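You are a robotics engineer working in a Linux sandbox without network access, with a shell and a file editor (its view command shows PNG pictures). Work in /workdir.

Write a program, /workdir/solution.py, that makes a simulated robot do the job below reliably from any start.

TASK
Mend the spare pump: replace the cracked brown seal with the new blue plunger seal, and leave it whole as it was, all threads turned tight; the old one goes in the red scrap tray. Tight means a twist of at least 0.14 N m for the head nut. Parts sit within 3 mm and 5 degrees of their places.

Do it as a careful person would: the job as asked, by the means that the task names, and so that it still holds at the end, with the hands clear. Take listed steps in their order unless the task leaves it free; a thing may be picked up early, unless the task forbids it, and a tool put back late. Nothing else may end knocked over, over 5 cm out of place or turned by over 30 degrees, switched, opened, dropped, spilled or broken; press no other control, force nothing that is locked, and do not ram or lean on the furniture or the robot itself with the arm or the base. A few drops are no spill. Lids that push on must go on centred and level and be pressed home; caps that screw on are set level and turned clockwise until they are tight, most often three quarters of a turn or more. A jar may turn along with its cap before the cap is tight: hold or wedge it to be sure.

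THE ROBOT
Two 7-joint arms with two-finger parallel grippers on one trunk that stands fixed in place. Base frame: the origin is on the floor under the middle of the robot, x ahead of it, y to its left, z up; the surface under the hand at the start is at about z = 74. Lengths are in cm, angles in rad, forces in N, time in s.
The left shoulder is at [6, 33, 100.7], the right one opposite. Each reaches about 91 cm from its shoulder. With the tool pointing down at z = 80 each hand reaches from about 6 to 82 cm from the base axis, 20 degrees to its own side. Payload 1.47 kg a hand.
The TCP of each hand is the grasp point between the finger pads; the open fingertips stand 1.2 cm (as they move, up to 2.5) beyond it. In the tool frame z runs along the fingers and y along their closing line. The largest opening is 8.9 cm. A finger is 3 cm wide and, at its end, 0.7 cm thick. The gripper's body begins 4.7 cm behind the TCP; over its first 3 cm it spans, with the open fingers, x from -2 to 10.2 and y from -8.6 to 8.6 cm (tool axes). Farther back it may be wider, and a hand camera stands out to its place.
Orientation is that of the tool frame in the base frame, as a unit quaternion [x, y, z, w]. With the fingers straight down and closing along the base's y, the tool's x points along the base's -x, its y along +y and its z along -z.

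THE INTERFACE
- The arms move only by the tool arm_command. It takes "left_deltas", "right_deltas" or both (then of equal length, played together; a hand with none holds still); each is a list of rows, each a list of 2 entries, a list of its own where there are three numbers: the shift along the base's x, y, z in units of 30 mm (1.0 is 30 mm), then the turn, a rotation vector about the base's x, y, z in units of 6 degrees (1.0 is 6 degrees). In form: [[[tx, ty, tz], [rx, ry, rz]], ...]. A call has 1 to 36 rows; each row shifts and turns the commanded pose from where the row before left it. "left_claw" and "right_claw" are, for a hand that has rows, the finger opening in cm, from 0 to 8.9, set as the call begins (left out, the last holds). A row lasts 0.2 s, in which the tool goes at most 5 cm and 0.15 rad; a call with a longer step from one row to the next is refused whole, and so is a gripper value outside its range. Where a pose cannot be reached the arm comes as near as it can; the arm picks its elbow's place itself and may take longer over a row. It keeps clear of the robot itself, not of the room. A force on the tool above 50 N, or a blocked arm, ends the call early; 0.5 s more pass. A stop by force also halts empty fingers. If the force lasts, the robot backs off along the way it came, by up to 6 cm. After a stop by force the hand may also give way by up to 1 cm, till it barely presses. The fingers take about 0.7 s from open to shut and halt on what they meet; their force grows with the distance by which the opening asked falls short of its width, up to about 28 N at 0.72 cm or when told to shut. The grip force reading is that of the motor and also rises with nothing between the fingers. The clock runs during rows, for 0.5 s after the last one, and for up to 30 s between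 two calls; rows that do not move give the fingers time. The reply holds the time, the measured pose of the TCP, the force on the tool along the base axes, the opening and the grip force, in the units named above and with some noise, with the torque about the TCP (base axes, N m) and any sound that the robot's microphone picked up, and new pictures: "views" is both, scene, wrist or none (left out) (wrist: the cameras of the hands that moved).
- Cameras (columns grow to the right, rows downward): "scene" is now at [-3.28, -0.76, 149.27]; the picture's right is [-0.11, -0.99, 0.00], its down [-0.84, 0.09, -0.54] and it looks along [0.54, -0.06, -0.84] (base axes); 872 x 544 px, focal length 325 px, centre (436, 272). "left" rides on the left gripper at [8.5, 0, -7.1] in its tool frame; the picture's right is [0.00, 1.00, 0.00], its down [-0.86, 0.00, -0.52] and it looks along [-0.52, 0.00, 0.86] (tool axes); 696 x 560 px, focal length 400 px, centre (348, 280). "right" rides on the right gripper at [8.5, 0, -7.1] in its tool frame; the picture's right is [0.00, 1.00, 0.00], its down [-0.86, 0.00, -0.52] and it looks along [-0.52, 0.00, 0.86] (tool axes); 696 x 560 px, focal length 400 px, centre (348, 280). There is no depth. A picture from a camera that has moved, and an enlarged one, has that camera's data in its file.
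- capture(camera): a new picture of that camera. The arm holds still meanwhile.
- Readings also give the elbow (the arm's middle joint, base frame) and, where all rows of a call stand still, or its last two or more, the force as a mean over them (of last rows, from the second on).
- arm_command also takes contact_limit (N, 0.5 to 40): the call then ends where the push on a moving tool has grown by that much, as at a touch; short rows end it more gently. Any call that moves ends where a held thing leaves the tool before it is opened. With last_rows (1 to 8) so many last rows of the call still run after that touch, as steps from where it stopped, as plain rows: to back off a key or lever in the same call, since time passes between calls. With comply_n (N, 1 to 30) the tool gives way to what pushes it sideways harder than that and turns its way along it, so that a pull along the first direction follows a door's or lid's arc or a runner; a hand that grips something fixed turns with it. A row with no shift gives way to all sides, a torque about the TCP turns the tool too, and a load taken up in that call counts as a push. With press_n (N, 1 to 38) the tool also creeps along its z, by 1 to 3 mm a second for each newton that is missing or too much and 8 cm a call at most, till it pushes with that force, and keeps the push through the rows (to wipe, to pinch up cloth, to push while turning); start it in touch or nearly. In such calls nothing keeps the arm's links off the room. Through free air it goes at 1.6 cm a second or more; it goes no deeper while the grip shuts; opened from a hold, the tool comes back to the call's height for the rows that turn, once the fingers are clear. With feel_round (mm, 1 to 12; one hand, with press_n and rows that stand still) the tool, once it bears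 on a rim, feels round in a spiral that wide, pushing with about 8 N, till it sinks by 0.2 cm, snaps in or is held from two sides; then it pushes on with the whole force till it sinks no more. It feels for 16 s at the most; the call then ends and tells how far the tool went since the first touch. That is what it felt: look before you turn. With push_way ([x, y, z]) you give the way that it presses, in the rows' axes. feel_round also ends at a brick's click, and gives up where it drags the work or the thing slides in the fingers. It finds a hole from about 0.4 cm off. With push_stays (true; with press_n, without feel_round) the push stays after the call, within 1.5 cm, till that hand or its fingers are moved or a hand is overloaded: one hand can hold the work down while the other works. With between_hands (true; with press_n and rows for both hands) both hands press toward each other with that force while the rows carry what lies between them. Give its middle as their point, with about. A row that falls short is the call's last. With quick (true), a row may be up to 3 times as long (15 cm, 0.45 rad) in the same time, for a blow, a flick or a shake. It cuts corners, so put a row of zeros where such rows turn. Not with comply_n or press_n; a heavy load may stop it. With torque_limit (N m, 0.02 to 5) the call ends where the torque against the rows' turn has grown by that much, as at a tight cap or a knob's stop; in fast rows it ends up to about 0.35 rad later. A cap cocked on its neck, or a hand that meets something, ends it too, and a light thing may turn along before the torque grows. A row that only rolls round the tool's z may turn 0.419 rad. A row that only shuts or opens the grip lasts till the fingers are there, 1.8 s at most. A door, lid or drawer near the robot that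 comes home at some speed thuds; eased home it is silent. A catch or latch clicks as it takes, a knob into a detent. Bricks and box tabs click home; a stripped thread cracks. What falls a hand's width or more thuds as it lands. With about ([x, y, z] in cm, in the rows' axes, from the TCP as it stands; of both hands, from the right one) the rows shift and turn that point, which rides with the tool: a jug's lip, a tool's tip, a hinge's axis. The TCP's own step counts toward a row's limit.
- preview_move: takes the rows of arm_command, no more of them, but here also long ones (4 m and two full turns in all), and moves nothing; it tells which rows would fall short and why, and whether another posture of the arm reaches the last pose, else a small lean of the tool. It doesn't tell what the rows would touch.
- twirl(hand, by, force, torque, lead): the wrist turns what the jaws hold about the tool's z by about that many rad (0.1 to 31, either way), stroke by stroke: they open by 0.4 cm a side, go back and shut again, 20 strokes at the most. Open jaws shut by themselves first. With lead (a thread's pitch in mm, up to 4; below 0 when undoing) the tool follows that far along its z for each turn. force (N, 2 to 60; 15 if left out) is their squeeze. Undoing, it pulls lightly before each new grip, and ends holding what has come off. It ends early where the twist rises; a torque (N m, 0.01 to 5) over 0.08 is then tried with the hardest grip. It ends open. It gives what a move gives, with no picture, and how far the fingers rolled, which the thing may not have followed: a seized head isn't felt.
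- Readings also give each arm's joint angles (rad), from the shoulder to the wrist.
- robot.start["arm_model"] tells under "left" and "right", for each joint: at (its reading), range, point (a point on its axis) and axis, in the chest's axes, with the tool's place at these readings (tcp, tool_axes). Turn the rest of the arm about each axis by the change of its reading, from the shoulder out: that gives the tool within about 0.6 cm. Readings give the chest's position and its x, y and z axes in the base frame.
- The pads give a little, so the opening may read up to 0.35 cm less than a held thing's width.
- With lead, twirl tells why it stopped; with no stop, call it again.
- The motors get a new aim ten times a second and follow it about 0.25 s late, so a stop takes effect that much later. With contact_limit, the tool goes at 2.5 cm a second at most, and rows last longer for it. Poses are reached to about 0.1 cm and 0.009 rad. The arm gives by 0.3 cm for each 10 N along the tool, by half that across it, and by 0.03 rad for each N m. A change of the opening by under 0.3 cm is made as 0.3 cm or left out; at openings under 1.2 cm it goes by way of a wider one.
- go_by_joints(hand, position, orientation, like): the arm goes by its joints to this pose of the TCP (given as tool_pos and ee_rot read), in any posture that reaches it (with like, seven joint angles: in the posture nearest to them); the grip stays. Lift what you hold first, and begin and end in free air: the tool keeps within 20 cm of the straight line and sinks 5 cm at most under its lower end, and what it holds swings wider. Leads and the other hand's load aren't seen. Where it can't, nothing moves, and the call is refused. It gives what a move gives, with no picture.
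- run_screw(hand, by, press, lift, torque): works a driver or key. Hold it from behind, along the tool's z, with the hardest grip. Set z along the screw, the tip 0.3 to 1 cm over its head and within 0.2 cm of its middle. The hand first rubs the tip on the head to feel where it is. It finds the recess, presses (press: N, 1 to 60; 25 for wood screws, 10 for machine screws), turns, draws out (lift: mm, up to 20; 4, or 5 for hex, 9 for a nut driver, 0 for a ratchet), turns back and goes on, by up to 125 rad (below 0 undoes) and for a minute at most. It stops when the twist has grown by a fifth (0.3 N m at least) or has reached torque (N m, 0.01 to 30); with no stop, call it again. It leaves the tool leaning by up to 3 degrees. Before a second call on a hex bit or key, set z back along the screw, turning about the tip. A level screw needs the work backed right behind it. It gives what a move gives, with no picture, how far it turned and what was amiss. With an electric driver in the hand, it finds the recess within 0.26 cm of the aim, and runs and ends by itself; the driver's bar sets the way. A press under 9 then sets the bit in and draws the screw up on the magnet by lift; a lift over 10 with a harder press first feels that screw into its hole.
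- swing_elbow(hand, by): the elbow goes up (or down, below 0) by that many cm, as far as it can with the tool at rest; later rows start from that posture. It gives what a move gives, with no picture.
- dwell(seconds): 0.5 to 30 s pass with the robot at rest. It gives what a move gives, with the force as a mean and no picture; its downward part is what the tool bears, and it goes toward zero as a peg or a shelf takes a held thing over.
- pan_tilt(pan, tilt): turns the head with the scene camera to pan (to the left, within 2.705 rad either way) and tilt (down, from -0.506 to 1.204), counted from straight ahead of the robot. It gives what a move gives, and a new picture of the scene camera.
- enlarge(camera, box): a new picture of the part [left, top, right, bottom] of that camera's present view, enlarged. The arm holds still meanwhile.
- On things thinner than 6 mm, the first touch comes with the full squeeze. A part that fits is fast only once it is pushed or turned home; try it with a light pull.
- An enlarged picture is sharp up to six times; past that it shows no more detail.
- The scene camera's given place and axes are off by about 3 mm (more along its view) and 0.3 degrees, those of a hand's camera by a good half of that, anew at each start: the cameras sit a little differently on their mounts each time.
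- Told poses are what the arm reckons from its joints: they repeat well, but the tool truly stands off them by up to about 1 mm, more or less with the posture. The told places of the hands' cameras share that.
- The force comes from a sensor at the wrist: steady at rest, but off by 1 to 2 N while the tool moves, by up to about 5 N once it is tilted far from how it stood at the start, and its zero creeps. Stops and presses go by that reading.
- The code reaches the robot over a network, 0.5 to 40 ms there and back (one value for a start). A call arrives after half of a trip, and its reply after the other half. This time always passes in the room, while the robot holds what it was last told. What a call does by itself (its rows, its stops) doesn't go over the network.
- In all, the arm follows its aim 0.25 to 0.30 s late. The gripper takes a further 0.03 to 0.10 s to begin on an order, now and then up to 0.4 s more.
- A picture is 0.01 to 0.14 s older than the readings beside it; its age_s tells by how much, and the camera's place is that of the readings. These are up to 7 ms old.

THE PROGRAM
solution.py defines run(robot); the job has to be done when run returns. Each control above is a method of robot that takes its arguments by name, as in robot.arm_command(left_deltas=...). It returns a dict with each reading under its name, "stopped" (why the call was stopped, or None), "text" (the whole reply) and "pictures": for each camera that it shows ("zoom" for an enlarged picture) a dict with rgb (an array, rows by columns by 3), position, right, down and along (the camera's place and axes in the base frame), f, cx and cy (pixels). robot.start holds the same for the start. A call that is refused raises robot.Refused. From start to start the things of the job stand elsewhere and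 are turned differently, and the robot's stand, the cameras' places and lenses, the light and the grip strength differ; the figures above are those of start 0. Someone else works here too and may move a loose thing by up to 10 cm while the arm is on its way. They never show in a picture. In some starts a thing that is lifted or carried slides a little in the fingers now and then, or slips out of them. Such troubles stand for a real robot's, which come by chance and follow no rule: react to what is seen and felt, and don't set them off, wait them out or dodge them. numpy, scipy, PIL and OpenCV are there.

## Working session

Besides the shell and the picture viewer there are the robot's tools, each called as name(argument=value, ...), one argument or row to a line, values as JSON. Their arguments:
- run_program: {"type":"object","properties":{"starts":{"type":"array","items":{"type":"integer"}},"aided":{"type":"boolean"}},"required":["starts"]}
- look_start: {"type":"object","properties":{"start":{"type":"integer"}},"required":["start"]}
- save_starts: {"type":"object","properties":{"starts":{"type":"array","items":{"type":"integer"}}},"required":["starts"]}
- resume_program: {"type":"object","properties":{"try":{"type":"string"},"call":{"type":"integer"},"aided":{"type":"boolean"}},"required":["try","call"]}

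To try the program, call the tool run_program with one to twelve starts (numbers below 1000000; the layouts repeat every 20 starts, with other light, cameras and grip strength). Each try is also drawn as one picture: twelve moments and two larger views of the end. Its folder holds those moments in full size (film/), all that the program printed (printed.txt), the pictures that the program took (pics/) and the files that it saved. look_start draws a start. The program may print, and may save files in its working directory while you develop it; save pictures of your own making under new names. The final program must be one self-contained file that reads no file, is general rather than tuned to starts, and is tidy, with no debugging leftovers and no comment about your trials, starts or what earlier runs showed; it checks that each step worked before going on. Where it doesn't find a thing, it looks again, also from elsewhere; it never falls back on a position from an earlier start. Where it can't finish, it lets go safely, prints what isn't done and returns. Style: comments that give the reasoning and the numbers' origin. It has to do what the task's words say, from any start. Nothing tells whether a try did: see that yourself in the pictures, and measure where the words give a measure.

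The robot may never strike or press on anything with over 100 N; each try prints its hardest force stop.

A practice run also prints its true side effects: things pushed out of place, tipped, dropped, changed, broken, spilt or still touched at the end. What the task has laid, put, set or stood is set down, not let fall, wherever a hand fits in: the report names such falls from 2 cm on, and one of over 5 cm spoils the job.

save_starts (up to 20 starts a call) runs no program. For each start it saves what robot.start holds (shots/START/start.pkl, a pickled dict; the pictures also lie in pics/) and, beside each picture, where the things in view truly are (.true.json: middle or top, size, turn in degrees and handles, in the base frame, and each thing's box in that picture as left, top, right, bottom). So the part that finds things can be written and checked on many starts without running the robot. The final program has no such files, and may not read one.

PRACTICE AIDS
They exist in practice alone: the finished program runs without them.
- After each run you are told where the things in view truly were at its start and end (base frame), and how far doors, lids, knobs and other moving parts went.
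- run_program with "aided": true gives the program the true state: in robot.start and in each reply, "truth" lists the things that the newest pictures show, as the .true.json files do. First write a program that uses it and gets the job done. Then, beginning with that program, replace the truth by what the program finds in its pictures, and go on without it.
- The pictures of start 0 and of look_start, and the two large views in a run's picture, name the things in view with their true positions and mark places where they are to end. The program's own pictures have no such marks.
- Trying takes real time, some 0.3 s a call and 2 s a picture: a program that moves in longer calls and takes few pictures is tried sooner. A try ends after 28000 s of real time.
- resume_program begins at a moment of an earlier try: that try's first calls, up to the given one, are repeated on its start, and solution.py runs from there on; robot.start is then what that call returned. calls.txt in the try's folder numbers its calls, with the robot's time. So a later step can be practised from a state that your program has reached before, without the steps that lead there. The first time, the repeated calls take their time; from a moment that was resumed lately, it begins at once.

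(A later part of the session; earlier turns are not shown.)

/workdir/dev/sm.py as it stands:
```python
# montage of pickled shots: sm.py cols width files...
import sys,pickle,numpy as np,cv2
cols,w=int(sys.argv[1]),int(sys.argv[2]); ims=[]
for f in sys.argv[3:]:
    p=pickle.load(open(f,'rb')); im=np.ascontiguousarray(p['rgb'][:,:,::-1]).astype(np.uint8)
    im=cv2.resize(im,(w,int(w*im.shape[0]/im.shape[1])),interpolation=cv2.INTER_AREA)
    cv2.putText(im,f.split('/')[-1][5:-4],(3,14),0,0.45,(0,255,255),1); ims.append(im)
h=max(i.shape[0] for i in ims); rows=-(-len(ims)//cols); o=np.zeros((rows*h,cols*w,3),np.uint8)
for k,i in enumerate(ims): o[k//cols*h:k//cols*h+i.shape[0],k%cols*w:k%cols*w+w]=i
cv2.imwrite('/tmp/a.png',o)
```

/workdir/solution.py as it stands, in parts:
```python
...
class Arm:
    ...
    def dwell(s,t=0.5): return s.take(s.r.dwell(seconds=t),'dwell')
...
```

View /tmp/a.png

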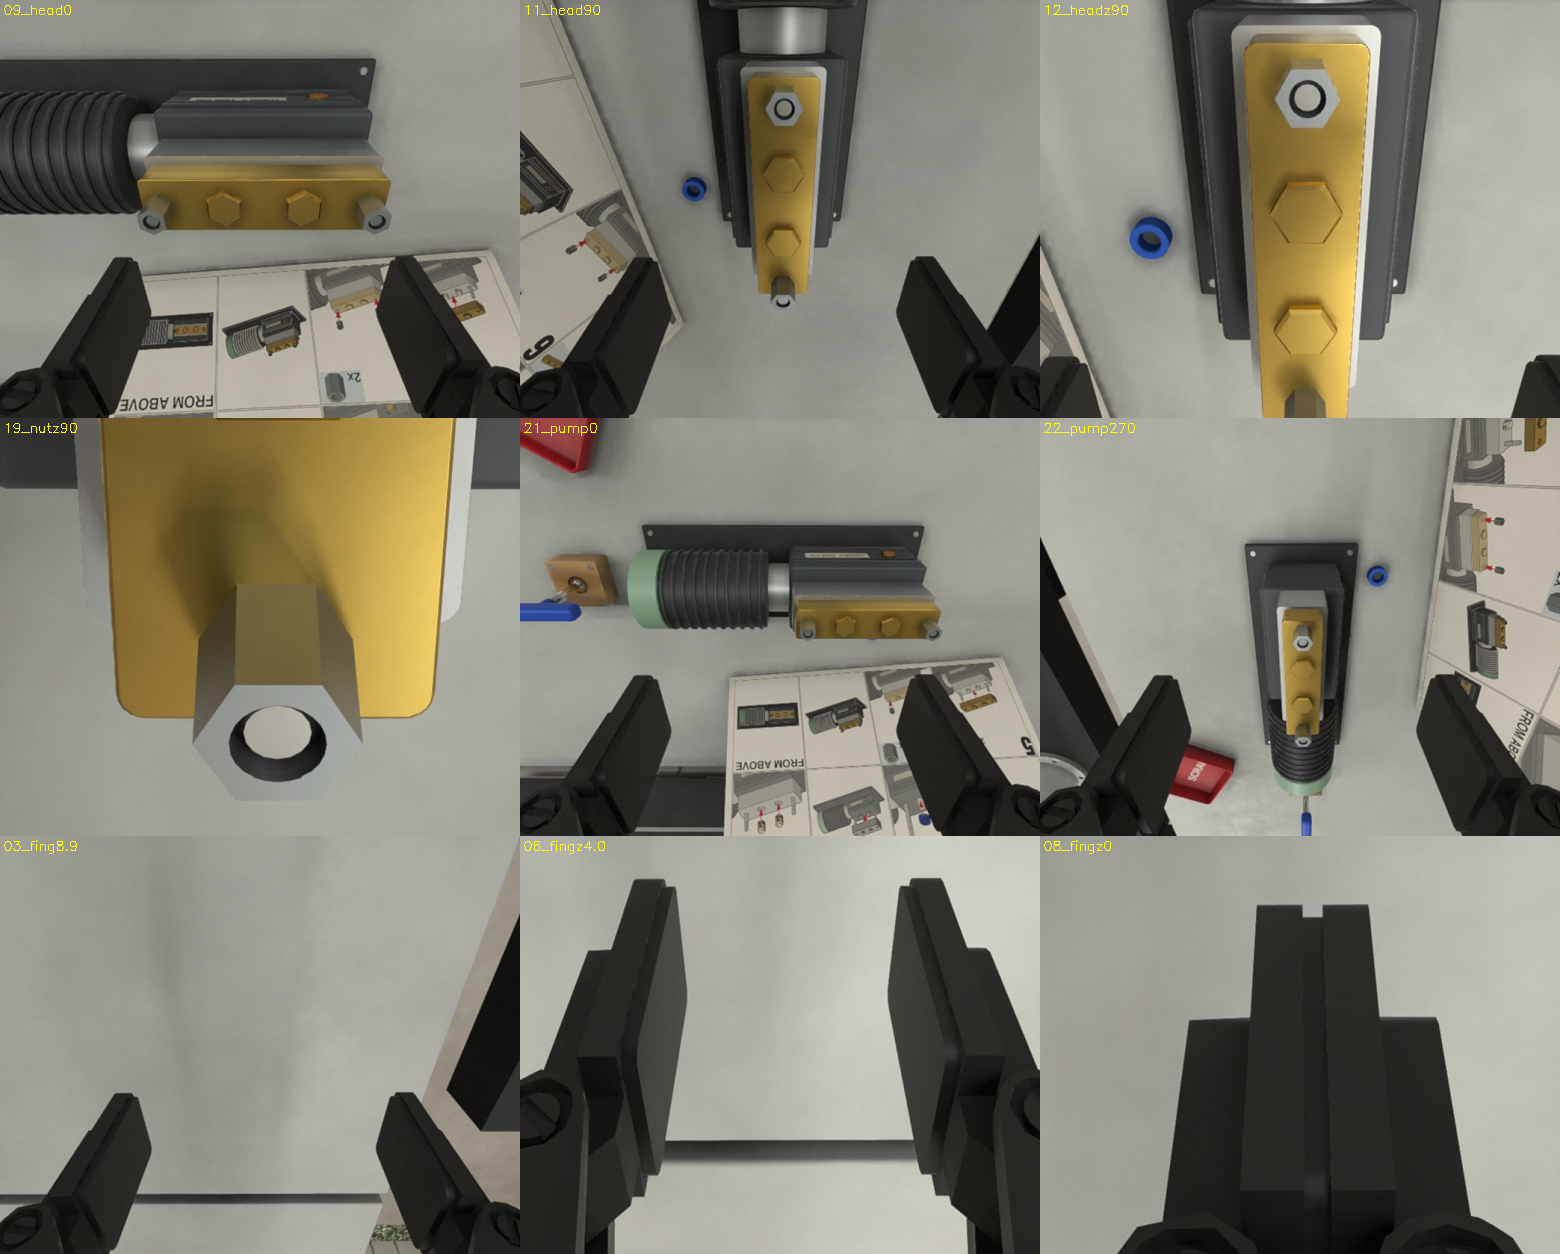

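```bash
cd /workdir; cat dev/e13.py; echo ------; cat dev/e8.py; python3 - <<'E'
import pickle,numpy as np
for s in range(20):
    d=pickle.load(open(f'shots/{s}/start.pkl','rb'))
    print(s,d['left_tool_pos'],d['left_ee_rot'],d['right_tool_pos'],d['right_ee_rot'],d['chest position'],d.get('head pan, tilt'))
print(d.keys()); print({k:(v if k!='rgb' else v.shape) for k,v in d['pictures']['left'].items()})
print([ (j['range']) for j in d['arm_model']['left']['joints']] if 'joints' in d['arm_model']['left'] else d['arm_model']['left'])
E
```

```text
def tr(r,*names):
    for t in r['truth']:
        if any(n in t['name'] for n in names): print('   ',t['name'],t.get('centre'),t['size'],t.get('yaw'),t.get('tilt'),t.get('foot_top_z'))
def lean(yaw,a):
    return down(yaw)@Rot.from_euler('y',-a,degrees=True).as_matrix()
import io,contextlib
def run(robot):
  out=[]
  with contextlib.redirect_stdout(io.StringIO()):
    L=Arm(robot,'left'); R=Arm(robot,'right')
    P=np.array([t['centre'] for t in robot.start['truth'] if t['name']=='seal case'][0])
    W=np.array([P[0]+.5,P[1]-33,83.9])
    L.move([30,45,108]); R.last=L.last
    R.go([W[0],W[1],95],90,claw=4)
    A=lean(90,40)
    R.move([W[0],W[1],93],A)
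    R.move(W-A[:,2]*(1.0+4),A)
    R.move(W-A[:,2]*1.0,A,step=1);R.move(W-A[:,2]*1.0,A,step=1)
    R.claw(0)
    tip=R.R.T@(np.array([W[0],W[1],74.4])-R.pos)
    R.by([0,0,17],step=1)
    N=np.array([P[0],P[1]+5.6,89.2])
    R.move(N+[0,0,2]-A@tip,A)
    R.move(N-A@tip,A);R.move(N-A@tip,A)
    out.append(R.g('joint angles'))
    for y in (-20,-40,-50,-60,-70,-80,10,20,30,40):
        out.append((y,robot.preview_move(right_deltas=[[[0,0,0],[0,0,y/6]]])['text'][:110]))
    robot.enlarge(camera='right',box=[268,20,428,180])
    R.dwell(); T0=R.g('wrist_torque')-np.cross(R.R@tip/100,R.g('contact_force'))
    R.by([0,0,-2.5],step=0.1,contact_limit=4)
    out.append((R.pos+R.R@tip).round(2))
    for i in range(16):
        R.rows([[[0,0,0],[0,0,-4/6]],[[0,0,0],[0,0,0]],[[0,0,0],[0,0,0]]],about=(R.R@tip).tolist())
        F=R.g('contact_force');T=R.g('wrist_torque')-np.cross(R.R@tip/100,F)-T0
        o=[round(R.yaw,1),T[2].round(3),F.tolist(),float(R.g('opening')),[l for l in R.last['text'].split('\n') if 'sound' in l or 'heard' in l]]
        if i%2: o.append([(t['name'][-6:],t['yaw']) for t in R.pic()['truth'] if 'nut' in t['name'] or 'wrench' in t['name']])
        out.append(o)
  for o in out: print(o)
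------
def tr(r,*names):
    for t in r['truth']:
        if any(n in t['name'] for n in names): print('   ',t['name'],t.get('centre'),t['size'],t.get('yaw'),t.get('tilt'),t.get('foot_top_z'))
def run(robot):
    L=Arm(robot,'left')
    L.go([38.08,36.03,92],90,claw=7)
    L.go([38.08,36.03,77.15],90,fine=True)
    L.claw(0)
    L.go([38.08,36.03,93],90)
    L.go([56.5,15,93],90)
    L.go([56.5,15,91.8],90,fine=True)
    tr(L.pic(),'case')
    L.by([0,0,-7.5],step=0.25,contact_limit=5,tag='case down')
    tr(L.pic(),'case','valve')
    L.claw(7)
    L.go([56.5,15,95],90)
    L.go([57.92,38.04,95],90)
    L.go([57.92,38.04,76.74],90,fine=True)
    L.claw(0)
    L.go([57.92,38.04,93],90)
    L.go([56.5,15,93],90)
    L.go([56.5,15,91.5],90,fine=True)
    tr(L.pic(),'pump head')
    L.by([0,0,-4.5],step=0.25,contact_limit=5,tag='head down')
    L.claw(7)
    L.go([56.5,15,95],90)
    tr(L.pic(),'pump head')
    L.go([46.91,32.08,95],90,claw=3)
    L.go([46.91,32.08,76.7],90,fine=True)
    L.claw(0)
    L.go([46.91,32.08,94],90)
    L.go([56.5,20.6,94],90)
    L.go([56.5,20.6,91.5],90,fine=True)
    tr(L.pic(),'nut')
    L.by([0,0,-2],step=0.08,contact_limit=3,tag='nut down')
    tr(L.pic(),'nut')
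    for i in range(6):
        r=L.twirl(by=31,lead=1.25,force=20,torque=0.2)
        tr(L.pic(),'nut')
        if r['stopped']: break
    print(r['text'])
0 [36.09, 28.99, 109.42] [0.0, 1.0, 0.0, 0.0] [37.81, -10.13, 109.22] [0.0, 1.0, 0.0, 0.0] [-0.01, -0.02, 100.72] [-0.108, 1.0]
1 [37.22, 12.21, 111.07] [0.0, 1.0, 0.0, 0.001] [41.41, -20.66, 106.48] [0.0, 1.0, 0.0, 0.0] [0.0, 0.01, 100.69] [-0.168, 0.672]
2 [36.97, 27.92, 115.13] [0.0, 1.0, 0.0, 0.0] [37.93, -9.77, 107.95] [0.0, 1.0, 0.0, 0.0] [-0.0, -0.02, 100.7] [0.031, 0.932]
3 [31.97, 22.64, 117.31] [0.0, 1.0, 0.0, 0.0] [37.6, -10.91, 113.6] [0.0, 1.0, 0.0, 0.0] [-0.02, 0.01, 100.68] [-0.086, 0.892]
4 [37.15, 12.48, 109.67] [-0.001, 1.0, 0.0, 0.0] [41.08, -21.27, 107.71] [0.001, 1.0, 0.0, 0.0] [-0.0, -0.01, 100.71] [-0.236, 1.201]
5 [35.95, 15.69, 112.47] [0.0, 1.0, 0.0, 0.0] [36.11, -15.17, 109.07] [0.002, 1.0, 0.001, 0.0] [0.02, -0.0, 100.67] [-0.239, 1.014]
6 [43.03, 17.13, 107.26] [0.0, 1.0, 0.0, 0.0] [35.63, -16.26, 117.17] [0.0, 1.0, 0.001, 0.001] [-0.01, -0.01, 100.71] [-0.159, 0.97]
7 [32.22, 22.31, 113.34] [0.0, 1.0, 0.0, 0.0] [36.64, -13.76, 111.64] [-0.001, 1.0, 0.0, -0.001] [0.02, 0.02, 100.71] [-0.138, 1.023]
8 [36.34, 14.6, 112.68] [0.001, 1.0, 0.0, -0.001] [34.72, -18.27, 114.81] [0.001, 1.0, 0.0, 0.002] [-0.02, 0.01, 100.7] [-0.309, 0.983]
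9 [34.71, 18.23, 111.85] [-0.001, 1.0, 0.0, 0.0] [37.83, -10.0, 115.46] [0.0, 1.0, 0.0, 0.0] [-0.0, -0.01, 100.7] [-0.077, 0.902]
10 [39.2, 24.63, 107.1] [0.0, 1.0, 0.0, 0.001] [38.37, -7.8, 116.84] [0.0, 1.0, 0.0, 0.0] [0.01, -0.01, 100.7] [0.124, 1.054]
11 [36.25, 14.75, 114.54] [0.0, 1.0, 0.0, 0.0] [36.6, -14.05, 110.25] [0.0, 1.0, 0.0, 0.0] [-0.0, -0.0, 100.68] [-0.216, 0.991]
12 [37.72, 10.54, 114.58] [0.0, 1.0, 0.0, 0.0] [36.15, -15.07, 113.44] [0.001, 1.0, 0.001, 0.0] [0.01, 0.0, 100.71] [-0.052, 0.956]
13 [40.25, 22.85, 107.95] [0.0, 1.0, 0.0, 0.001] [38.42, -7.65, 116.23] [0.001, 1.0, 0.001, 0.0] [0.0, -0.0, 100.69] [-0.108, 1.0]
14 [37.78, 10.43, 109.44] [0.0, 1.0, 0.0, 0.0] [36.3, -14.74, 110.1] [0.0, 1.0, 0.0, 0.0] [-0.01, -0.01, 100.69] [-0.206, 1.047]
15 [30.48, 24.62, 115.6] [0.0, 1.0, 0.0, 0.001] [38.56, -6.8, 113.23] [0.0, 1.0, 0.0, 0.0] [-0.01, -0.0, 100.7] [0.059, 1.005]
16 [41.57, 20.39, 107.67] [-0.001, 1.0, 0.0, 0.001] [37.74, -10.35, 112.31] [0.0, 1.0, -0.001, 0.0] [-0.02, 0.0, 100.7] [-0.241, 1.018]
17 [37.55, 11.23, 112.13] [0.0, 1.0, 0.0, 0.0] [42.93, -17.14, 107.27] [0.0, 1.0, 0.002, -0.001] [-0.02, 0.01, 100.7] [-0.3, 1.033]
18 [35.0, 17.59, 111.68] [0.0, 1.0, 0.0, 0.0] [38.7, -6.07, 110.67] [0.0, 1.0, 0.0, 0.001] [-0.02, -0.01, 100.7] [0.026, 0.956]
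19 [36.76, 28.08, 110.38] [0.0, 1.0, -0.001, 0.001] [31.92, -2.77, 115.1] [0.0, 1.0, 0.0, 0.0] [0.0, -0.0, 100.7] [-0.066, 1.04]
dict_keys(['stopped', 'text', 'time_s', 'left_tool_pos', 'left_ee_rot', 'left_contact_force', 'left_wrist_torque', 'left_opening', 'left_finger_force', 'left_joint angles', 'left_elbow', 'right_tool_pos', 'right_ee_rot', 'right_contact_force', 'right_wrist_torque', 'right_opening', 'right_finger_force', 'right_joint angles', 'right_elbow', 'chest position', 'chest axes', 'head pan, tilt', 'pictures', 'arm_model'])
{'position': array([ 28.15,  28.08, 117.48]), 'right': array([-7.0e-04,  1.0e+00, -3.1e-03]), 'down': array([0.8553, 0.0022, 0.5181]), 'along': array([ 0.5181, -0.0023, -0.8553]), 'f': 400.0, 'cx': 348.0, 'cy': 280.0, 'age_s': 0.021, 'rgb': (560, 696, 3)}
{'at': [1.1322, -0.7552, -0.61191, 2.13384, -0.40579, 1.65475, -2.51938], 'range': [[-3.05433, 3.05433], [-2.02458, 2.05949], [-3.05433, 3.05433], [-0.05236, 3.15905], [-3.05433, 3.05433], [-1.65806, 3.10669], [-3.05433, 3.05433]], 'point': [[6.0, 33.0, 0.0], [6.0, 33.0, 0.0], [-2.53, 51.18, 21.33], [1.53, 49.63, 24.28], [30.54, 32.57, 34.31], [30.54, 32.57, 34.31], [36.72, 28.12, 24.63]], 'axis': [[0.0, 0.0, -1.0], [0.9054, 0.4246, 0.0], [0.291, -0.6206, -0.7281], [0.5635, 0.7262, -0.3938], [-0.8091, 0.5813, -0.0858], [0.5835, 0.8121, -0.0005], [-0.0013, 0.0016, 1.0]], 'slides': [False, False, False, False, False, False, False], 'tcp': [36.74, 28.09, 9.65], 'tool_axes': [[-1.0, 0.0008, -0.0013], [0.0008, 1.0, -0.0016], [0.0013, -0.0016, -1.0]]}
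```

```bash
cd /workdir; cat > dev/core.py <<'E'
import math
import numpy as np
import cv2
from scipy.spatial.transform import Rotation

TABLE = 74.0
STILL = [[0, 0, 0], [0, 0, 0]]


def turn_z(deg):
    c, s = math.cos(math.radians(deg)), math.sin(math.radians(deg))
    return np.array([[c, -s, 0], [s, c, 0], [0, 0, 1.0]])


def attitude(yaw, lean=0.0):
    c, s = math.cos(math.radians(lean)), math.sin(math.radians(lean))
    return turn_z(yaw) @ np.array([[-c, 0, s], [0, 1, 0], [-s, 0, -c]])


def wrap(angle, period=360.0):
    return (angle + period / 2) % period - period / 2


class Hand:
    def __init__(self, robot, side, readings):
        self.robot, self.side, self.readings = robot, side, readings
        self.yaw = self.lean = 0.0
        self._note(readings)

    def _note(self, reply):
        self.readings.update({k: v for k, v in reply.items() if k.startswith(('left_', 'right_', 'time'))})
        R = self.R
        self.yaw += wrap(math.degrees(math.atan2(-R[0, 1], R[1, 1])) - self.yaw)
        z = turn_z(-self.yaw) @ R[:, 2]
        self.lean = math.degrees(math.atan2(z[0], -z[2]))
        return reply

    def _read(self, key):
        return np.array(self.readings[f'{self.side}_{key}'], float)

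    pos = property(lambda self: self._read('tool_pos'))
    R = property(lambda self: Rotation.from_quat(self._read('ee_rot')).as_matrix())
    force = property(lambda self: self._read('contact_force'))
    torque = property(lambda self: self._read('wrist_torque'))
    opening = property(lambda self: float(self._read('opening')))

    def rows(self, rows, claw=None, **options):
        options[self.side + '_deltas'] = rows
        if claw is not None:
            options[self.side + '_claw'] = float(claw)
        return self._note(self.robot.arm_command(**options))

    def go(self, target, yaw=None, lean=None, pace=3.0, claw=None, touch=None, exact=False, tip=(0, 0, 0)):
        yaw = self.yaw if yaw is None else yaw
        lean = self.lean if lean is None else lean
        tip, target = np.array(tip, float), np.array(target, float)
        p, R, yaw0, lean0 = self.pos, self.R, self.yaw, self.lean
        first = p + R @ tip
        swing = math.hypot(yaw - yaw0, lean - lean0)
        n = max(1, math.ceil((np.linalg.norm(target - first) + math.radians(swing) * np.linalg.norm(tip)) / pace), math.ceil(swing / 7.5))
        rows = []
        for k in range(1, n + 1):
            s = k / n
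            Rk = attitude(yaw0 + s * (yaw - yaw0), lean0 + s * (lean - lean0))
            pk = first + s * (target - first) - Rk @ tip
            rows.append([((pk - p) / 3).tolist(), (Rotation.from_matrix(Rk @ R.T).as_rotvec(degrees=True) / 6).tolist()])
            p, R = pk, Rk
        options = {} if touch is None else {'contact_limit': touch}
        if touch is None:
            rows += [STILL] * 2
        for k in range(0, len(rows), 36):
            self.yaw = yaw0 + min(1, (k + 18) / n) * (yaw - yaw0)
            reply = self.rows(rows[k:k + 36], claw if k == 0 else None, **options)
            if reply['stopped']:
                return reply['stopped']
        for _ in range(3 if exact else 0):
            miss = np.linalg.norm(self.pos + self.R @ tip - target)
            askew = np.linalg.norm(Rotation.from_matrix(R @ self.R.T).as_rotvec(degrees=True))
            print('      exact', round(miss, 3), round(askew, 2)) if DEBUG > 1 else 0
            if miss < 0.025 and askew < 0.2:
                break
            self.go(target, yaw, lean, tip=tip)
        return None

    def shift(self, step, **options):
        return self.go(self.pos + np.array(step, float), **options)

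    def claw(self, opening):
        self.rows([STILL], opening)

    def rest(self, seconds=0.5):
        self._note(self.robot.dwell(seconds=seconds))

    def twirl(self, **options):
        return self._note(self.robot.twirl(hand=self.side, **options))
E
cat > dev/aid1.py <<'E'
import pickle
DEBUG=1
class Aid:
    def __init__(s,robot):
        s.robot=robot; rd=dict(robot.start); s.rd=rd
        s.L=Hand(robot,'left',rd); s.R=Hand(robot,'right',rd); s.n=0; s.known={}
        s.T=robot.start['truth']
    def shot(s,h,tag,cam=None,box=None):
        cam=cam or h.side
        r=s.robot.capture(camera=cam) if box is None else s.robot.enlarge(camera=cam,box=box)
        p=dict(list(r['pictures'].values())[0]); p.update(tag=tag,cam=cam,truth=r.get('truth'),pos=h.pos,R=h.R,opening=h.opening,side=h.side)
        pickle.dump(p,open('shot_%03d_%s.pkl'%(s.n,tag),'wb')); s.n+=1
        s.T=r['truth']; return s.T
    def find(s,name,near=None):
        c=[t for t in s.T if name in t['name'] and 'centre' in t]
        if not c: return None
        if near is not None: c.sort(key=lambda t:np.linalg.norm(np.array(t['centre'])[:len(near)]-near))
        return c[0]
    def held(s,h,name,tag):
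        s.shot(h,tag); t=s.find(name,h.pos)
        if t is None: print(tag,'NOT SEEN',h.opening); return None
        rel=h.R.T@(np.array(t['centre'])-h.pos)
        print('%-14s t %.0f rel'%(tag,s.rd['time_s']),rel.round(2),'yaw',round(wrap(t['yaw']-h.yaw),0),'tilt',t['tilt'],'open',h.opening,'F',h.force)
        return rel
    def seek(s,h,name,guess,z,yaw,claw,tag):
        p=np.array(guess[:2],float)
        for i in range(3):
            h.go([p[0],p[1],z],yaw,claw=claw); s.shot(h,tag+'_see')
            t=s.find(name,p)
            if t is None: print(tag,'not in view'); h.go([p[0],p[1],104]); s.shot(h,tag+'_wide'); t=s.find(name,p)
            q=np.array(t['centre'][:2])
            if np.linalg.norm(q-p)<0.4: return t
            print('MOVED',tag,p,q,t['yaw'],t['tilt'],'t',s.rd['time_s']); p=q
        return t
def run(robot):
    A=Aid(robot); L,R=A.L,A.R
    P=np.array(A.find('seal case')['centre'][:2])
    L.go([25,45,110],60); R.go([25,-45,110],-60)
    robot.pan_tilt(pan=0,tilt=0.95); A.shot(L,'scene',cam='scene')
    blue=A.find('blue'); tray=A.find('red scrap'); print(P,blue and blue['centre'],tray['centre'])
    park=np.array([P[0]-4,P[1]+24]); np_=[np.array([P[0]-16,P[1]+20]),np.array([P[0]-16,P[1]+26])]
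    L.go([park[0]-6,park[1],95],90,claw=8.9); A.shot(L,'fing_open'); L.claw(0); A.shot(L,'fing_shut'); L.claw(8.9)
    L.go([P[0],P[1]+6,104],90); A.shot(L,'pump_high')
    L.go([P[0],P[1]+1,94],90,exact=True); A.shot(L,'pump')
    studs=[P+[0,5.6],P-[0,5.6]]
    for k,S in enumerate(studs):
        L.go([*S,93],90,claw=2.6,exact=True); A.shot(L,'nut%d_over'%k)
        L.go([*S,89.75],90,pace=1,exact=True)
        for i in range(5):
            r=L.twirl(by=-31,lead=-1.25,force=20)
            if r['stopped']: break
        print('undo',i,r['stopped'],L.pos,L.yaw,L.opening)
        A.held(L,'nut','nut%d_off'%k)
        L.go([*S,94],pace=1); A.held(L,'nut','nut%d_up'%k)
        L.go([*np_[k],94],90); A.held(L,'nut','nut%d_carried'%k)
        L.go([*np_[k],78],90); A.held(L,'nut','nut%d_low'%k)
        L.go([*np_[k],76.3],pace=0.15,touch=3); z=L.pos[2]; L.claw(3); L.go([*np_[k],82]); A.held(L,'nut','nut%d_parked'%k); L.go([*np_[k],94])
    L.go([*P,94],90,claw=6.5); A.shot(L,'pump_nonuts')
    L.go([*P,84.9],90,pace=2,exact=True); L.claw(0); A.held(L,'seal case','stack_gripped')
    L.go([*P,94],pace=0.7); A.held(L,'seal case','stack_up'); A.held(L,'pump head','stack_up_head')
    L.go([*park,94],90,pace=2); A.held(L,'seal case','stack_carried')
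    L.go([*park,78.5],90,pace=2); A.held(L,'seal case','stack_low')
    L.go([*park,76.5],pace=0.15,touch=6); L.claw(6.5); L.go([*park,86]); A.held(L,'seal case','stack_parked');L.go([*park,94])
    L.go([P[0],P[1]+3,93],90,claw=8.9); A.shot(L,'open_pump')
    B=np.array(A.find('brown')['centre'][:2]); print('brown',B-P)
    L.go([*B,89],90,claw=4,exact=True); A.shot(L,'brown_over')
    L.go([*B,84.5],90,pace=1,exact=True); L.claw(0); A.held(L,'brown','brown_gripped')
    L.go([*B,93],pace=1); A.held(L,'brown','brown_up')
    t=A.seek(L,'red scrap',tray['centre'],93,90,None,'tray'); C=np.array(t['centre'][:2]); A.held(L,'brown','brown_carried')
    L.go([*C,82]); t=A.seek(L,'red scrap',C,82,90,None,'tray_low'); C=np.array(t['centre'][:2]); A.held(L,'brown','brown_low')
    L.go([*C,78]); L.go([*C,76.5],pace=0.15,touch=3); L.claw(4); L.go([*C,86]); A.held(L,'brown','brown_left'); L.go([*C,94])
    t=A.seek(L,'blue',blue['centre'],94,90,4,'blue_high'); t=A.seek(L,'blue',t['centre'],82,90,4,'blue'); N=np.array(t['centre'][:2])
    L.go([*N,76.7],90,pace=1.5,exact=True); L.claw(1.95); A.held(L,'blue','blue_gripped')
    L.go([*N,93],pace=2); A.held(L,'blue','blue_up')
    L.go([*B,93],90,pace=2); A.held(L,'blue','blue_carried')
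    L.go([*B,87],90,exact=True); A.held(L,'blue','blue_over')
    for i in range(3):
        if not L.go([*B,84.55],pace=0.1,touch=4): break
    A.held(L,'blue','blue_on'); L.claw(4); L.go([*B,89]); A.held(L,'blue','blue_left'); L.go([P[0],P[1]+3,93],claw=8.9); A.shot(L,'open_pump2')
    t=A.seek(L,'seal case',park,94,90,6.5,'stack_high'); t=A.seek(L,'seal case',t['centre'],86,90,6.5,'stack'); K=np.array(t['centre'][:2])
    L.go([*K,77.1],t['yaw']+180,pace=2,exact=True); L.claw(0); A.held(L,'seal case','stack2_gripped')
    L.go([*K,94],pace=2); A.held(L,'seal case','stack2_up')
    L.go([*P,94],90,pace=2); L.go([*P,92],exact=True); rel=A.held(L,'seal case','stack2_over')
    L.go([*P,83.4+6.8],exact=True,tip=rel)
    print('stack down',L.shift([0,0,-7.5],pace=0.25,touch=6),L.pos,L.force); A.held(L,'seal case','stack2_down')
    L.claw(6.5); L.go([*P,94]); A.held(L,'pump head','stack2_left')
    for k,S in enumerate(studs):
        t=A.seek(L,'nut',np_[k],94,90,3,'nutb%d_high'%k); t=A.seek(L,'nut',t['centre'],82,90,3,'nutb%d'%k); K=np.array(t['centre'][:2])
        L.go([*K,76.7],90+wrap(t['yaw']+180-90,60),pace=1.5,exact=True); L.claw(0); A.held(L,'nut','nutb%d_gripped'%k)
        L.go([*K,94]); A.held(L,'nut','nutb%d_up'%k)
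        L.go([*S,94],90); L.go([*S,91.5],exact=True); A.held(L,'nut','nutb%d_over'%k)
        print('nut down',L.shift([0,0,-2],pace=0.08,touch=3),L.pos)
        for i in range(5):
            r=L.twirl(by=31,lead=1.25,force=20,torque=0.1)
            if r['stopped']: break
        print('do up',i,r['stopped'],L.pos,L.yaw,L.opening)
        L.go([*S,94],claw=2.6); A.held(L,'nut','nutb%d_left'%k)
    L.go([P[0],P[1]+1,94],90,claw=8.9); A.shot(L,'pump_whole'); nuts=[A.find('nut',S) for S in studs]
    L.go([25,45,108],60)
    W=np.array([P[0]+.5,P[1]-33,83.9])
    R.go([P[0]-16,-36,97],-90,claw=8.9); A.shot(R,'fing_open'); R.claw(0); A.shot(R,'fing_shut'); R.claw(8.9)
    R.go([W[0],W[1],96],-180); A.shot(R,'wrench_high180'); R.go([W[0],W[1]+5,94],-270); A.shot(R,'wrench_high'); print(A.find('wrench'))
    Z=attitude(-270,40)[:,2]
    R.go(W-5*Z+[0,0,4],-270,40,claw=4); R.go(W-5*Z); A.shot(R,'wrench_near'); R.go(W-Z,pace=1,exact=True); R.claw(0); A.held(R,'wrench','wr_gripped')
    tip=R.R.T@(np.array([W[0],W[1],74.4])-R.pos); home=R.pos
    R.shift([0,0,17],pace=1); A.held(R,'wrench','wr_up')
    for k,S in enumerate(studs):
        y=-270+wrap(nuts[k]['yaw']+180-90+20,60)-20
        R.go([*S,92],y,40,tip=tip,pace=2); R.go([*S,89.3],tip=tip,exact=True); A.held(R,'wrench','wr%d_over'%k)
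        R.rest(); T0=R.torque-np.cross(R.R@tip/100,R.force)
        R.go([*S,86.8],tip=tip,pace=0.1,touch=4); e=R.pos+R.R@tip; print('socket',e.round(2),y); A.held(R,'wrench','wr%d_on'%k)
        o=[]
        for i in range(10):
            R.go(e,R.yaw-5,tip=tip); T=R.torque-np.cross(R.R@tip/100,R.force)-T0; o.append(round(T[2],2))
            if T[2]>0.35: break
        print(o); R.go(e,R.yaw+4,tip=tip); R.go([*S,92],tip=tip,pace=1); A.held(R,'wrench','wr%d_off'%k)
    R.go(home+[0,0,17],-270,40,pace=2); R.go(home+[0,0,5],exact=True); A.held(R,'wrench','wr_back')
    print(R.go(home-[0,0,.3],pace=0.3,touch=4),R.pos-home); R.claw(4); R.go(R.pos-5*Z); A.held(R,'wrench','wr_left'); R.shift([0,0,12])
E
cat dev/core.py dev/aid1.py > solution.py; python3 -c "
import solution as s, numpy as np
from scipy.spatial.transform import Rotation as Rot
print(s.attitude(90,40)-Rot.from_euler('z',90,degrees=True).as_matrix()@np.diag([-1,1,-1])@Rot.from_euler('y',-40,degrees=True).as_matrix())"; python3 - <<'E'
import json
for s in range(20):
    T=json.load(open(f'/workdir/shots/{s}/pics/000_scene.true.json'))['things']
    g=lambda n:[t['centre'][:2] for t in T if n in t['name'] and 'centre' in t]
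    print(s,g('seal case'),g('blue'),g('red'))
E
```

```text
[[ 1.23189342e-16  0.00000000e+00 -1.03368131e-16]
 [ 1.11022302e-16 -1.60812265e-16 -1.11022302e-16]
 [ 1.11022302e-16  0.00000000e+00  1.11022302e-16]]
0 [[56.5, 15.0]] [[39.6, 17.8]] [[39.8, -14.2]]
1 [[61.5, 0.0]] [[50.5, -11.0]] [[46.0, -36.0]]
2 [[56.5, 10.0]] [[42.0, -14.4]] [[41.8, 7.3]]
3 [[61.5, 15.0]] [[50.8, 8.1]] [[46.0, -21.0]]
4 [[46.5, 5.0]] [[22.3, -8.7]] [[34.2, -26.2]]
5 [[46.5, 5.0]] [[28.8, -17.5]] [[31.0, -31.0]]
6 [[51.5, 5.0]] [[40.1, -15.2]] [[36.0, -31.0]]
7 [[46.5, 10.0]] [[35.7, -8.6]] [[31.8, -21.3]]
8 [[51.5, 0.0]] [[60.2, 5.2]] [[32.7, -31.8]]
9 [[61.5, 10.0]] [[43.7, -8.1]] [[45.6, -19.3]]
10 [[46.5, 15.0]] [[33.9, 3.3]] [[29.2, -13.2]]
11 [[46.5, 5.0]] [[62.5, -13.5]] [[31.0, -31.0]]
12 [[56.5, 0.0]] [[37.0, -6.0]] [[38.8, -23.3]]
13 [[51.5, 10.0]] [[38.1, 4.9]] [[33.2, -16.1]]
14 [[46.5, 0.0]] [[38.9, -32.3]] [[28.4, -10.2]]
15 [[51.5, 15.0]] [[37.7, 15.5]] [[33.0, -7.8]]
16 [[46.5, 10.0]] [[33.3, -14.2]] [[31.0, -26.0]]
17 [[46.5, 0.0]] [[37.0, -8.4]] [[27.4, -23.5]]
18 [[56.5, 10.0]] [[42.4, -21.0]] [[34.7, -2.9]]
19 [[46.5, 15.0]] [[35.6, -3.9]] [[31.2, -16.6]]
```

run_program(
  starts=[0,2,3,10,13,15],
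  aided=true,
)

```text
start 0: the program crashed; ended at 7 s after 4 calls; force stops 0; side effects: none; picture: runs/017_start0/film.png
truly, at the start (base frame, cm): blue plunger seal middle [39.6, 17.8, 74.5], turned -154.0 degrees; seal case middle [56.5, 15.0, 83.4], turned -90.0 degrees; brass pump head middle [56.5, 15.0, 86.2], turned -90.0 degrees; head nut middle [56.5, 20.6, 87.8], turned -90.0 degrees; head nut middle [56.5, 9.4, 87.8], turned -90.0 degrees; red scrap tray top [39.8, -14.2, 74.4], turned -171.0 degrees; tee socket wrench middle [57.0, -18.0, 79.5], turned -90.0 degrees; red scrap tray middle [39.8, -14.2, 75.3], turned -171.0 degrees
truly, at the end (base frame, cm): blue plunger seal middle [39.6, 17.8, 74.5], turned -154.0 degrees; seal case middle [56.5, 15.0, 83.4], turned -90.0 degrees; brass pump head middle [56.5, 15.0, 86.2], turned -90.0 degrees; head nut middle [56.5, 20.6, 87.8], turned -90.0 degrees; head nut middle [56.5, 9.4, 87.8], turned -90.0 degrees; red scrap tray top [39.8, -14.2, 74.4], turned -171.0 degrees
Traceback (most recent call last):
  File "solution.py", line 135, in run
    blue=A.find('blue'); tray=A.find('red scrap'); print(P,blue and blue['centre'],tray['centre'])
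                                                                                   ~~~~^^^^^^^^^^
TypeError: 'NoneType' object is not subscriptable

start 2: the program crashed; ended at 7 s after 4 calls; force stops 0; side effects: none; picture: runs/017_start2/film.png
truly, at the start (base frame, cm): blue plunger seal middle [42.0, -14.4, 74.5], turned -37.0 degrees; seal case middle [56.5, 10.0, 83.4], turned -90.0 degrees; brass pump head middle [56.5, 10.0, 86.2], turned -90.0 degrees; head nut middle [56.5, 15.6, 87.8], turned -90.0 degrees; head nut middle [56.5, 4.4, 87.8], turned -90.0 degrees; red scrap tray top [41.8, 7.3, 74.4], turned 47.0 degrees; tee socket wrench middle [57.0, -23.0, 79.5], turned -90.0 degrees; red scrap tray middle [41.8, 7.3, 75.3], turned 47.0 degrees
truly, at the end (base frame, cm): blue plunger seal middle [42.0, -14.4, 74.5], turned -37.0 degrees; seal case middle [56.5, 10.0, 83.4], turned -90.0 degrees; brass pump head middle [56.5, 10.0, 86.2], turned -90.0 degrees; head nut middle [56.5, 15.6, 87.8], turned -90.0 degrees; head nut middle [56.5, 4.4, 87.8], turned -90.0 degrees; red scrap tray top [41.8, 7.3, 74.4], turned 47.0 degrees
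Traceback (most recent call last):
  File "solution.py", line 135, in run
    blue=A.find('blue'); tray=A.find('red scrap'); print(P,blue and blue['centre'],tray['centre'])
                                                                                   ~~~~^^^^^^^^^^
TypeError: 'NoneType' object is not subscriptable

start 3: the program crashed; ended at 8 s after 4 calls; force stops 0; side effects: none; picture: runs/017_start3/film.png
truly, at the start (base frame, cm): blue plunger seal middle [50.8, 8.1, 74.5], turned 165.0 degrees; seal case middle [61.5, 15.0, 83.4], turned -90.0 degrees; brass pump head middle [61.5, 15.0, 86.2], turned -90.0 degrees; head nut middle [61.5, 20.6, 87.8], turned -90.0 degrees; head nut middle [61.5, 9.4, 87.8], turned -90.0 degrees; red scrap tray top [46.0, -21.0, 74.4], turned -90.0 degrees; tee socket wrench middle [62.0, -18.0, 79.5], turned -90.0 degrees; red scrap tray middle [46.0, -21.0, 75.3], turned -90.0 degrees
truly, at the end (base frame, cm): blue plunger seal middle [50.8, 8.1, 74.5], turned 165.0 degrees; seal case middle [61.5, 15.0, 83.4], turned -90.0 degrees; brass pump head middle [61.5, 15.0, 86.2], turned -90.0 degrees; head nut middle [61.5, 20.6, 87.8], turned -90.0 degrees; head nut middle [61.5, 9.4, 87.8], turned -90.0 degrees; red scrap tray top [46.0, -21.0, 74.4], turned -90.0 degrees
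Traceback (most recent call last):
  File "solution.py", line 135, in run
    blue=A.find('blue'); tray=A.find('red scrap'); print(P,blue and blue['centre'],tray['centre'])
                                                                                   ~~~~^^^^^^^^^^
TypeError: 'NoneType' object is not subscriptable

start 10: the program crashed; ended at 8 s after 4 calls; force stops 0; side effects: none; picture: runs/017_start10/film.png
truly, at the start (base frame, cm): blue plunger seal middle [33.9, 3.3, 74.5], turned -145.0 degrees; seal case middle [46.5, 15.0, 83.4], turned -90.0 degrees; brass pump head middle [46.5, 15.0, 86.2], turned -90.0 degrees; head nut middle [46.5, 20.6, 87.8], turned -90.0 degrees; head nut middle [46.5, 9.4, 87.8], turned -90.0 degrees; red scrap tray top [29.2, -13.2, 74.4], turned 33.0 degrees; tee socket wrench middle [47.0, -18.0, 79.5], turned -90.0 degrees; pump leaflet middle [69.3, 5.9, 87.3], turned -107.0 degrees; red scrap tray middle [29.2, -13.2, 75.3], turned 33.0 degrees
truly, at the end (base frame, cm): blue plunger seal middle [33.9, 3.3, 74.5], turned -145.0 degrees; seal case middle [46.5, 15.0, 83.4], turned -90.0 degrees; brass pump head middle [46.5, 15.0, 86.2], turned -90.0 degrees; head nut middle [46.5, 20.6, 87.8], turned -90.0 degrees; head nut middle [46.5, 9.4, 87.8], turned -90.0 degrees; red scrap tray top [29.2, -13.2, 74.4], turned 33.0 degrees; tee socket wrench middle [47.0, -18.0, 79.5], turned -90.0 degrees
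Traceback (most recent call last):
  File "solution.py", line 135, in run
    blue=A.find('blue'); tray=A.find('red scrap'); print(P,blue and blue['centre'],tray['centre'])
                                                                                   ~~~~^^^^^^^^^^
TypeError: 'NoneType' object is not subscriptable

start 13: the program crashed; ended at 8 s after 4 calls; force stops 0; side effects: none; picture: runs/017_start13/film.png
truly, at the start (base frame, cm): blue plunger seal middle [38.1, 4.9, 74.5], turned -115.0 degrees; seal case middle [51.5, 10.0, 83.4], turned -90.0 degrees; brass pump head middle [51.5, 10.0, 86.2], turned -90.0 degrees; head nut middle [51.5, 15.6, 87.8], turned -90.0 degrees; head nut middle [51.5, 4.4, 87.8], turned -90.0 degrees; red scrap tray top [33.2, -16.1, 74.4], turned -109.0 degrees; tee socket wrench middle [52.0, -23.0, 79.5], turned -90.0 degrees; red scrap tray middle [33.2, -16.1, 75.3], turned -109.0 degrees
truly, at the end (base frame, cm): blue plunger seal middle [38.1, 4.9, 74.5], turned -115.0 degrees; seal case middle [51.5, 10.0, 83.4], turned -90.0 degrees; brass pump head middle [51.5, 10.0, 86.2], turned -90.0 degrees; head nut middle [51.5, 15.6, 87.8], turned -90.0 degrees; head nut middle [51.5, 4.4, 87.8], turned -90.0 degrees; red scrap tray top [33.2, -16.1, 74.4], turned -109.0 degrees; tee socket wrench middle [52.0, -23.0, 79.5], turned -90.0 degrees
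Traceback (most recent call last):
  File "solution.py", line 135, in run
    blue=A.find('blue'); tray=A.find('red scrap'); print(P,blue and blue['centre'],tray['centre'])
                                                                                   ~~~~^^^^^^^^^^
TypeError: 'NoneType' object is not subscriptable

start 15: the program crashed; ended at 8 s after 4 calls; force stops 0; side effects: none; picture: runs/017_start15/film.png
truly, at the start (base frame, cm): blue plunger seal middle [37.7, 15.5, 74.5], turned -90.0 degrees; seal case middle [51.5, 15.0, 83.4], turned -90.0 degrees; brass pump head middle [51.5, 15.0, 86.2], turned -90.0 degrees; head nut middle [51.5, 20.6, 87.8], turned -90.0 degrees; head nut middle [51.5, 9.4, 87.8], turned -90.0 degrees; red scrap tray top [33.0, -7.8, 74.4], turned -134.0 degrees; tee socket wrench middle [52.0, -18.0, 79.5], turned -90.0 degrees; red scrap tray middle [33.0, -7.8, 75.3], turned -134.0 degrees
truly, at the end (base frame, cm): blue plunger seal middle [37.7, 15.5, 74.5], turned -90.0 degrees; seal case middle [51.5, 15.0, 83.4], turned -90.0 degrees; brass pump head middle [51.5, 15.0, 86.2], turned -90.0 degrees; head nut middle [51.5, 20.6, 87.8], turned -90.0 degrees; head nut middle [51.5, 9.4, 87.8], turned -90.0 degrees; red scrap tray top [33.0, -7.8, 74.4], turned -134.0 degrees
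Traceback (most recent call last):
  File "solution.py", line 135, in run
    blue=A.find('blue'); tray=A.find('red scrap'); print(P,blue and blue['centre'],tray['centre'])
                                                                                   ~~~~^^^^^^^^^^
TypeError: 'NoneType' object is not subscriptable
```

```bash
cd /workdir/runs; python3 ../dev/sm.py 2 700 017_start0/shot_000* 017_start10/shot_000*; cat 017_start0/calls.txt | cut -c1-200
```

```text
1 2.6 s arm_command
2 6.2 s arm_command
3 7.3 s pan_tilt
4 7.3 s capture
```

View /tmp/a.png

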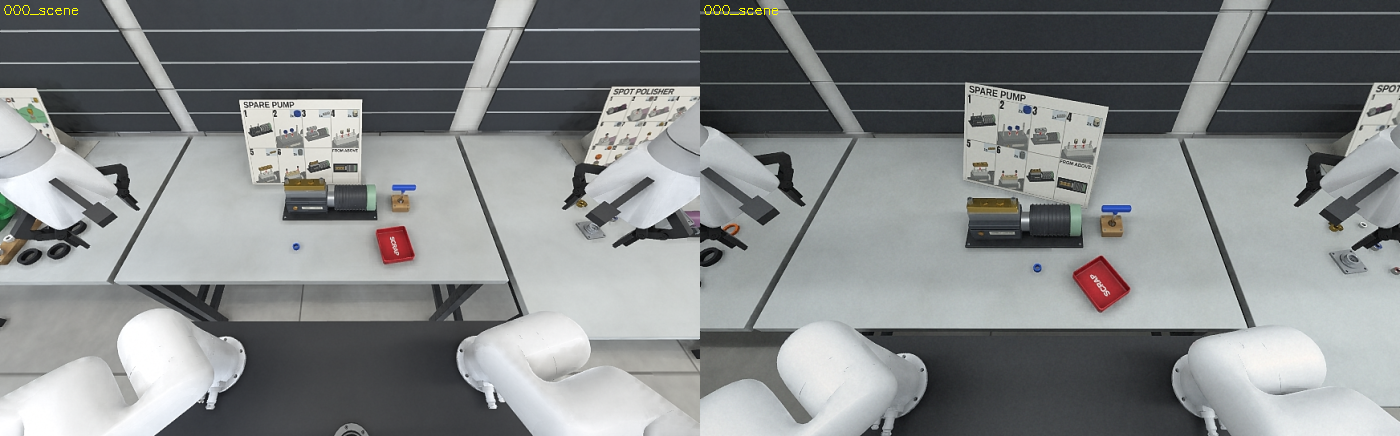

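```bash
cd /workdir/runs; python3 -c "
import pickle
p=pickle.load(open('017_start0/shot_000_scene.pkl','rb'))
for t in p['truth']: print(t)
p=pickle.load(open('016_start8/shot_11_head90.pkl','rb'))
for t in p['truth']: print(t)
"; grep -n "def find" -A5 ../solution.py
```

```text
{'name': 'blue plunger seal', 'centre': [39.6, 17.8, 74.5], 'size': [2.2, 2.1, 1.1], 'yaw': -154.0, 'tilt': 0, 'foot_top_z': [74.0, 75.1]}
{'name': 'seal case', 'centre': [56.5, 15.0, 83.4], 'size': [13.6, 4.2, 3.2], 'yaw': -90.0, 'tilt': 0, 'foot_top_z': [81.8, 85.0]}
{'name': 'brass pump head', 'centre': [56.5, 15.0, 86.2], 'size': [13.2, 3.2, 2.5], 'yaw': -90.0, 'tilt': 0, 'foot_top_z': [85.0, 87.5]}
{'name': 'head nut', 'centre': [56.5, 20.6, 87.8], 'size': [1.3, 1.5, 1.6], 'yaw': -90.0, 'tilt': 0, 'foot_top_z': [87.0, 88.6]}
{'name': 'head nut', 'centre': [56.5, 9.4, 87.8], 'size': [1.3, 1.5, 1.6], 'yaw': -90.0, 'tilt': 0, 'foot_top_z': [87.0, 88.6]}
{'name': 'red scrap tray', 'top': [39.8, -14.2, 74.4], 'size': [11.0, 9.0], 'yaw': -171.0}
{'name': 'blue plunger seal', 'centre': [60.2, 5.2, 74.5], 'size': [2.2, 2.1, 1.1], 'yaw': -82.0, 'tilt': 0, 'foot_top_z': [74.0, 75.1]}
{'name': 'seal case', 'centre': [51.5, 0.0, 83.4], 'size': [13.6, 4.2, 3.2], 'yaw': -90.0, 'tilt': 0, 'foot_top_z': [81.8, 85.0]}
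{'name': 'brass pump head', 'centre': [51.5, 0.0, 86.2], 'size': [13.2, 3.2, 2.5], 'yaw': -90.0, 'tilt': 0, 'foot_top_z': [85.0, 87.5]}
{'name': 'head nut', 'centre': [51.5, 5.6, 87.8], 'size': [1.3, 1.5, 1.6], 'yaw': -90.0, 'tilt': 0, 'foot_top_z': [87.0, 88.6]}
{'name': 'head nut', 'centre': [51.5, -5.6, 87.8], 'size': [1.3, 1.5, 1.6], 'yaw': -90.0, 'tilt': 0, 'foot_top_z': [87.0, 88.6]}
{'name': 'red scrap tray', 'top': [32.7, -31.8, 74.4], 'size': [11.0, 9.0], 'yaw': 60.0}
{'name': 'pump leaflet', 'centre': [76.3, 5.8, 87.3], 'size': [42.0, 19.3, 26.5], 'yaw': -84.0, 'tilt': 0, 'foot_top_z': [74.0, 100.5]}
{'name': 'tee socket wrench', 'centre': [52.0, -33.0, 79.5], 'size': [8.0, 2.2, 10.3], 'yaw': -90.0, 'tilt': 0, 'foot_top_z': [74.4, 84.7]}
{'name': 'red scrap tray', 'centre': [32.7, -31.8, 75.3], 'size': [12.0, 10.0, 2.6], 'yaw': 60.0, 'tilt': 0, 'foot_top_z': [74.0, 76.6]}
109:    def find(s,name,near=None):
110-        c=[t for t in s.T if name in t['name'] and 'centre' in t]
111-        if not c: return None
112-        if near is not None: c.sort(key=lambda t:np.linalg.norm(np.array(t['centre'])[:len(near)]-near))
113-        return c[0]
114-    def held(s,h,name,tag):
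```

```bash
cd /workdir; python3 - <<'E'
s=open('dev/aid1.py').read()
s=s.replace("c=[t for t in s.T if name in t['name'] and 'centre' in t]","c=[dict(t,centre=t.get('centre') or t['top'],tilt=t.get('tilt',0)) for t in s.T if name in t['name']]")
open('dev/aid1.py','w').write(s)
E
cat dev/core.py dev/aid1.py > solution.py
```

```text
(no output)
```

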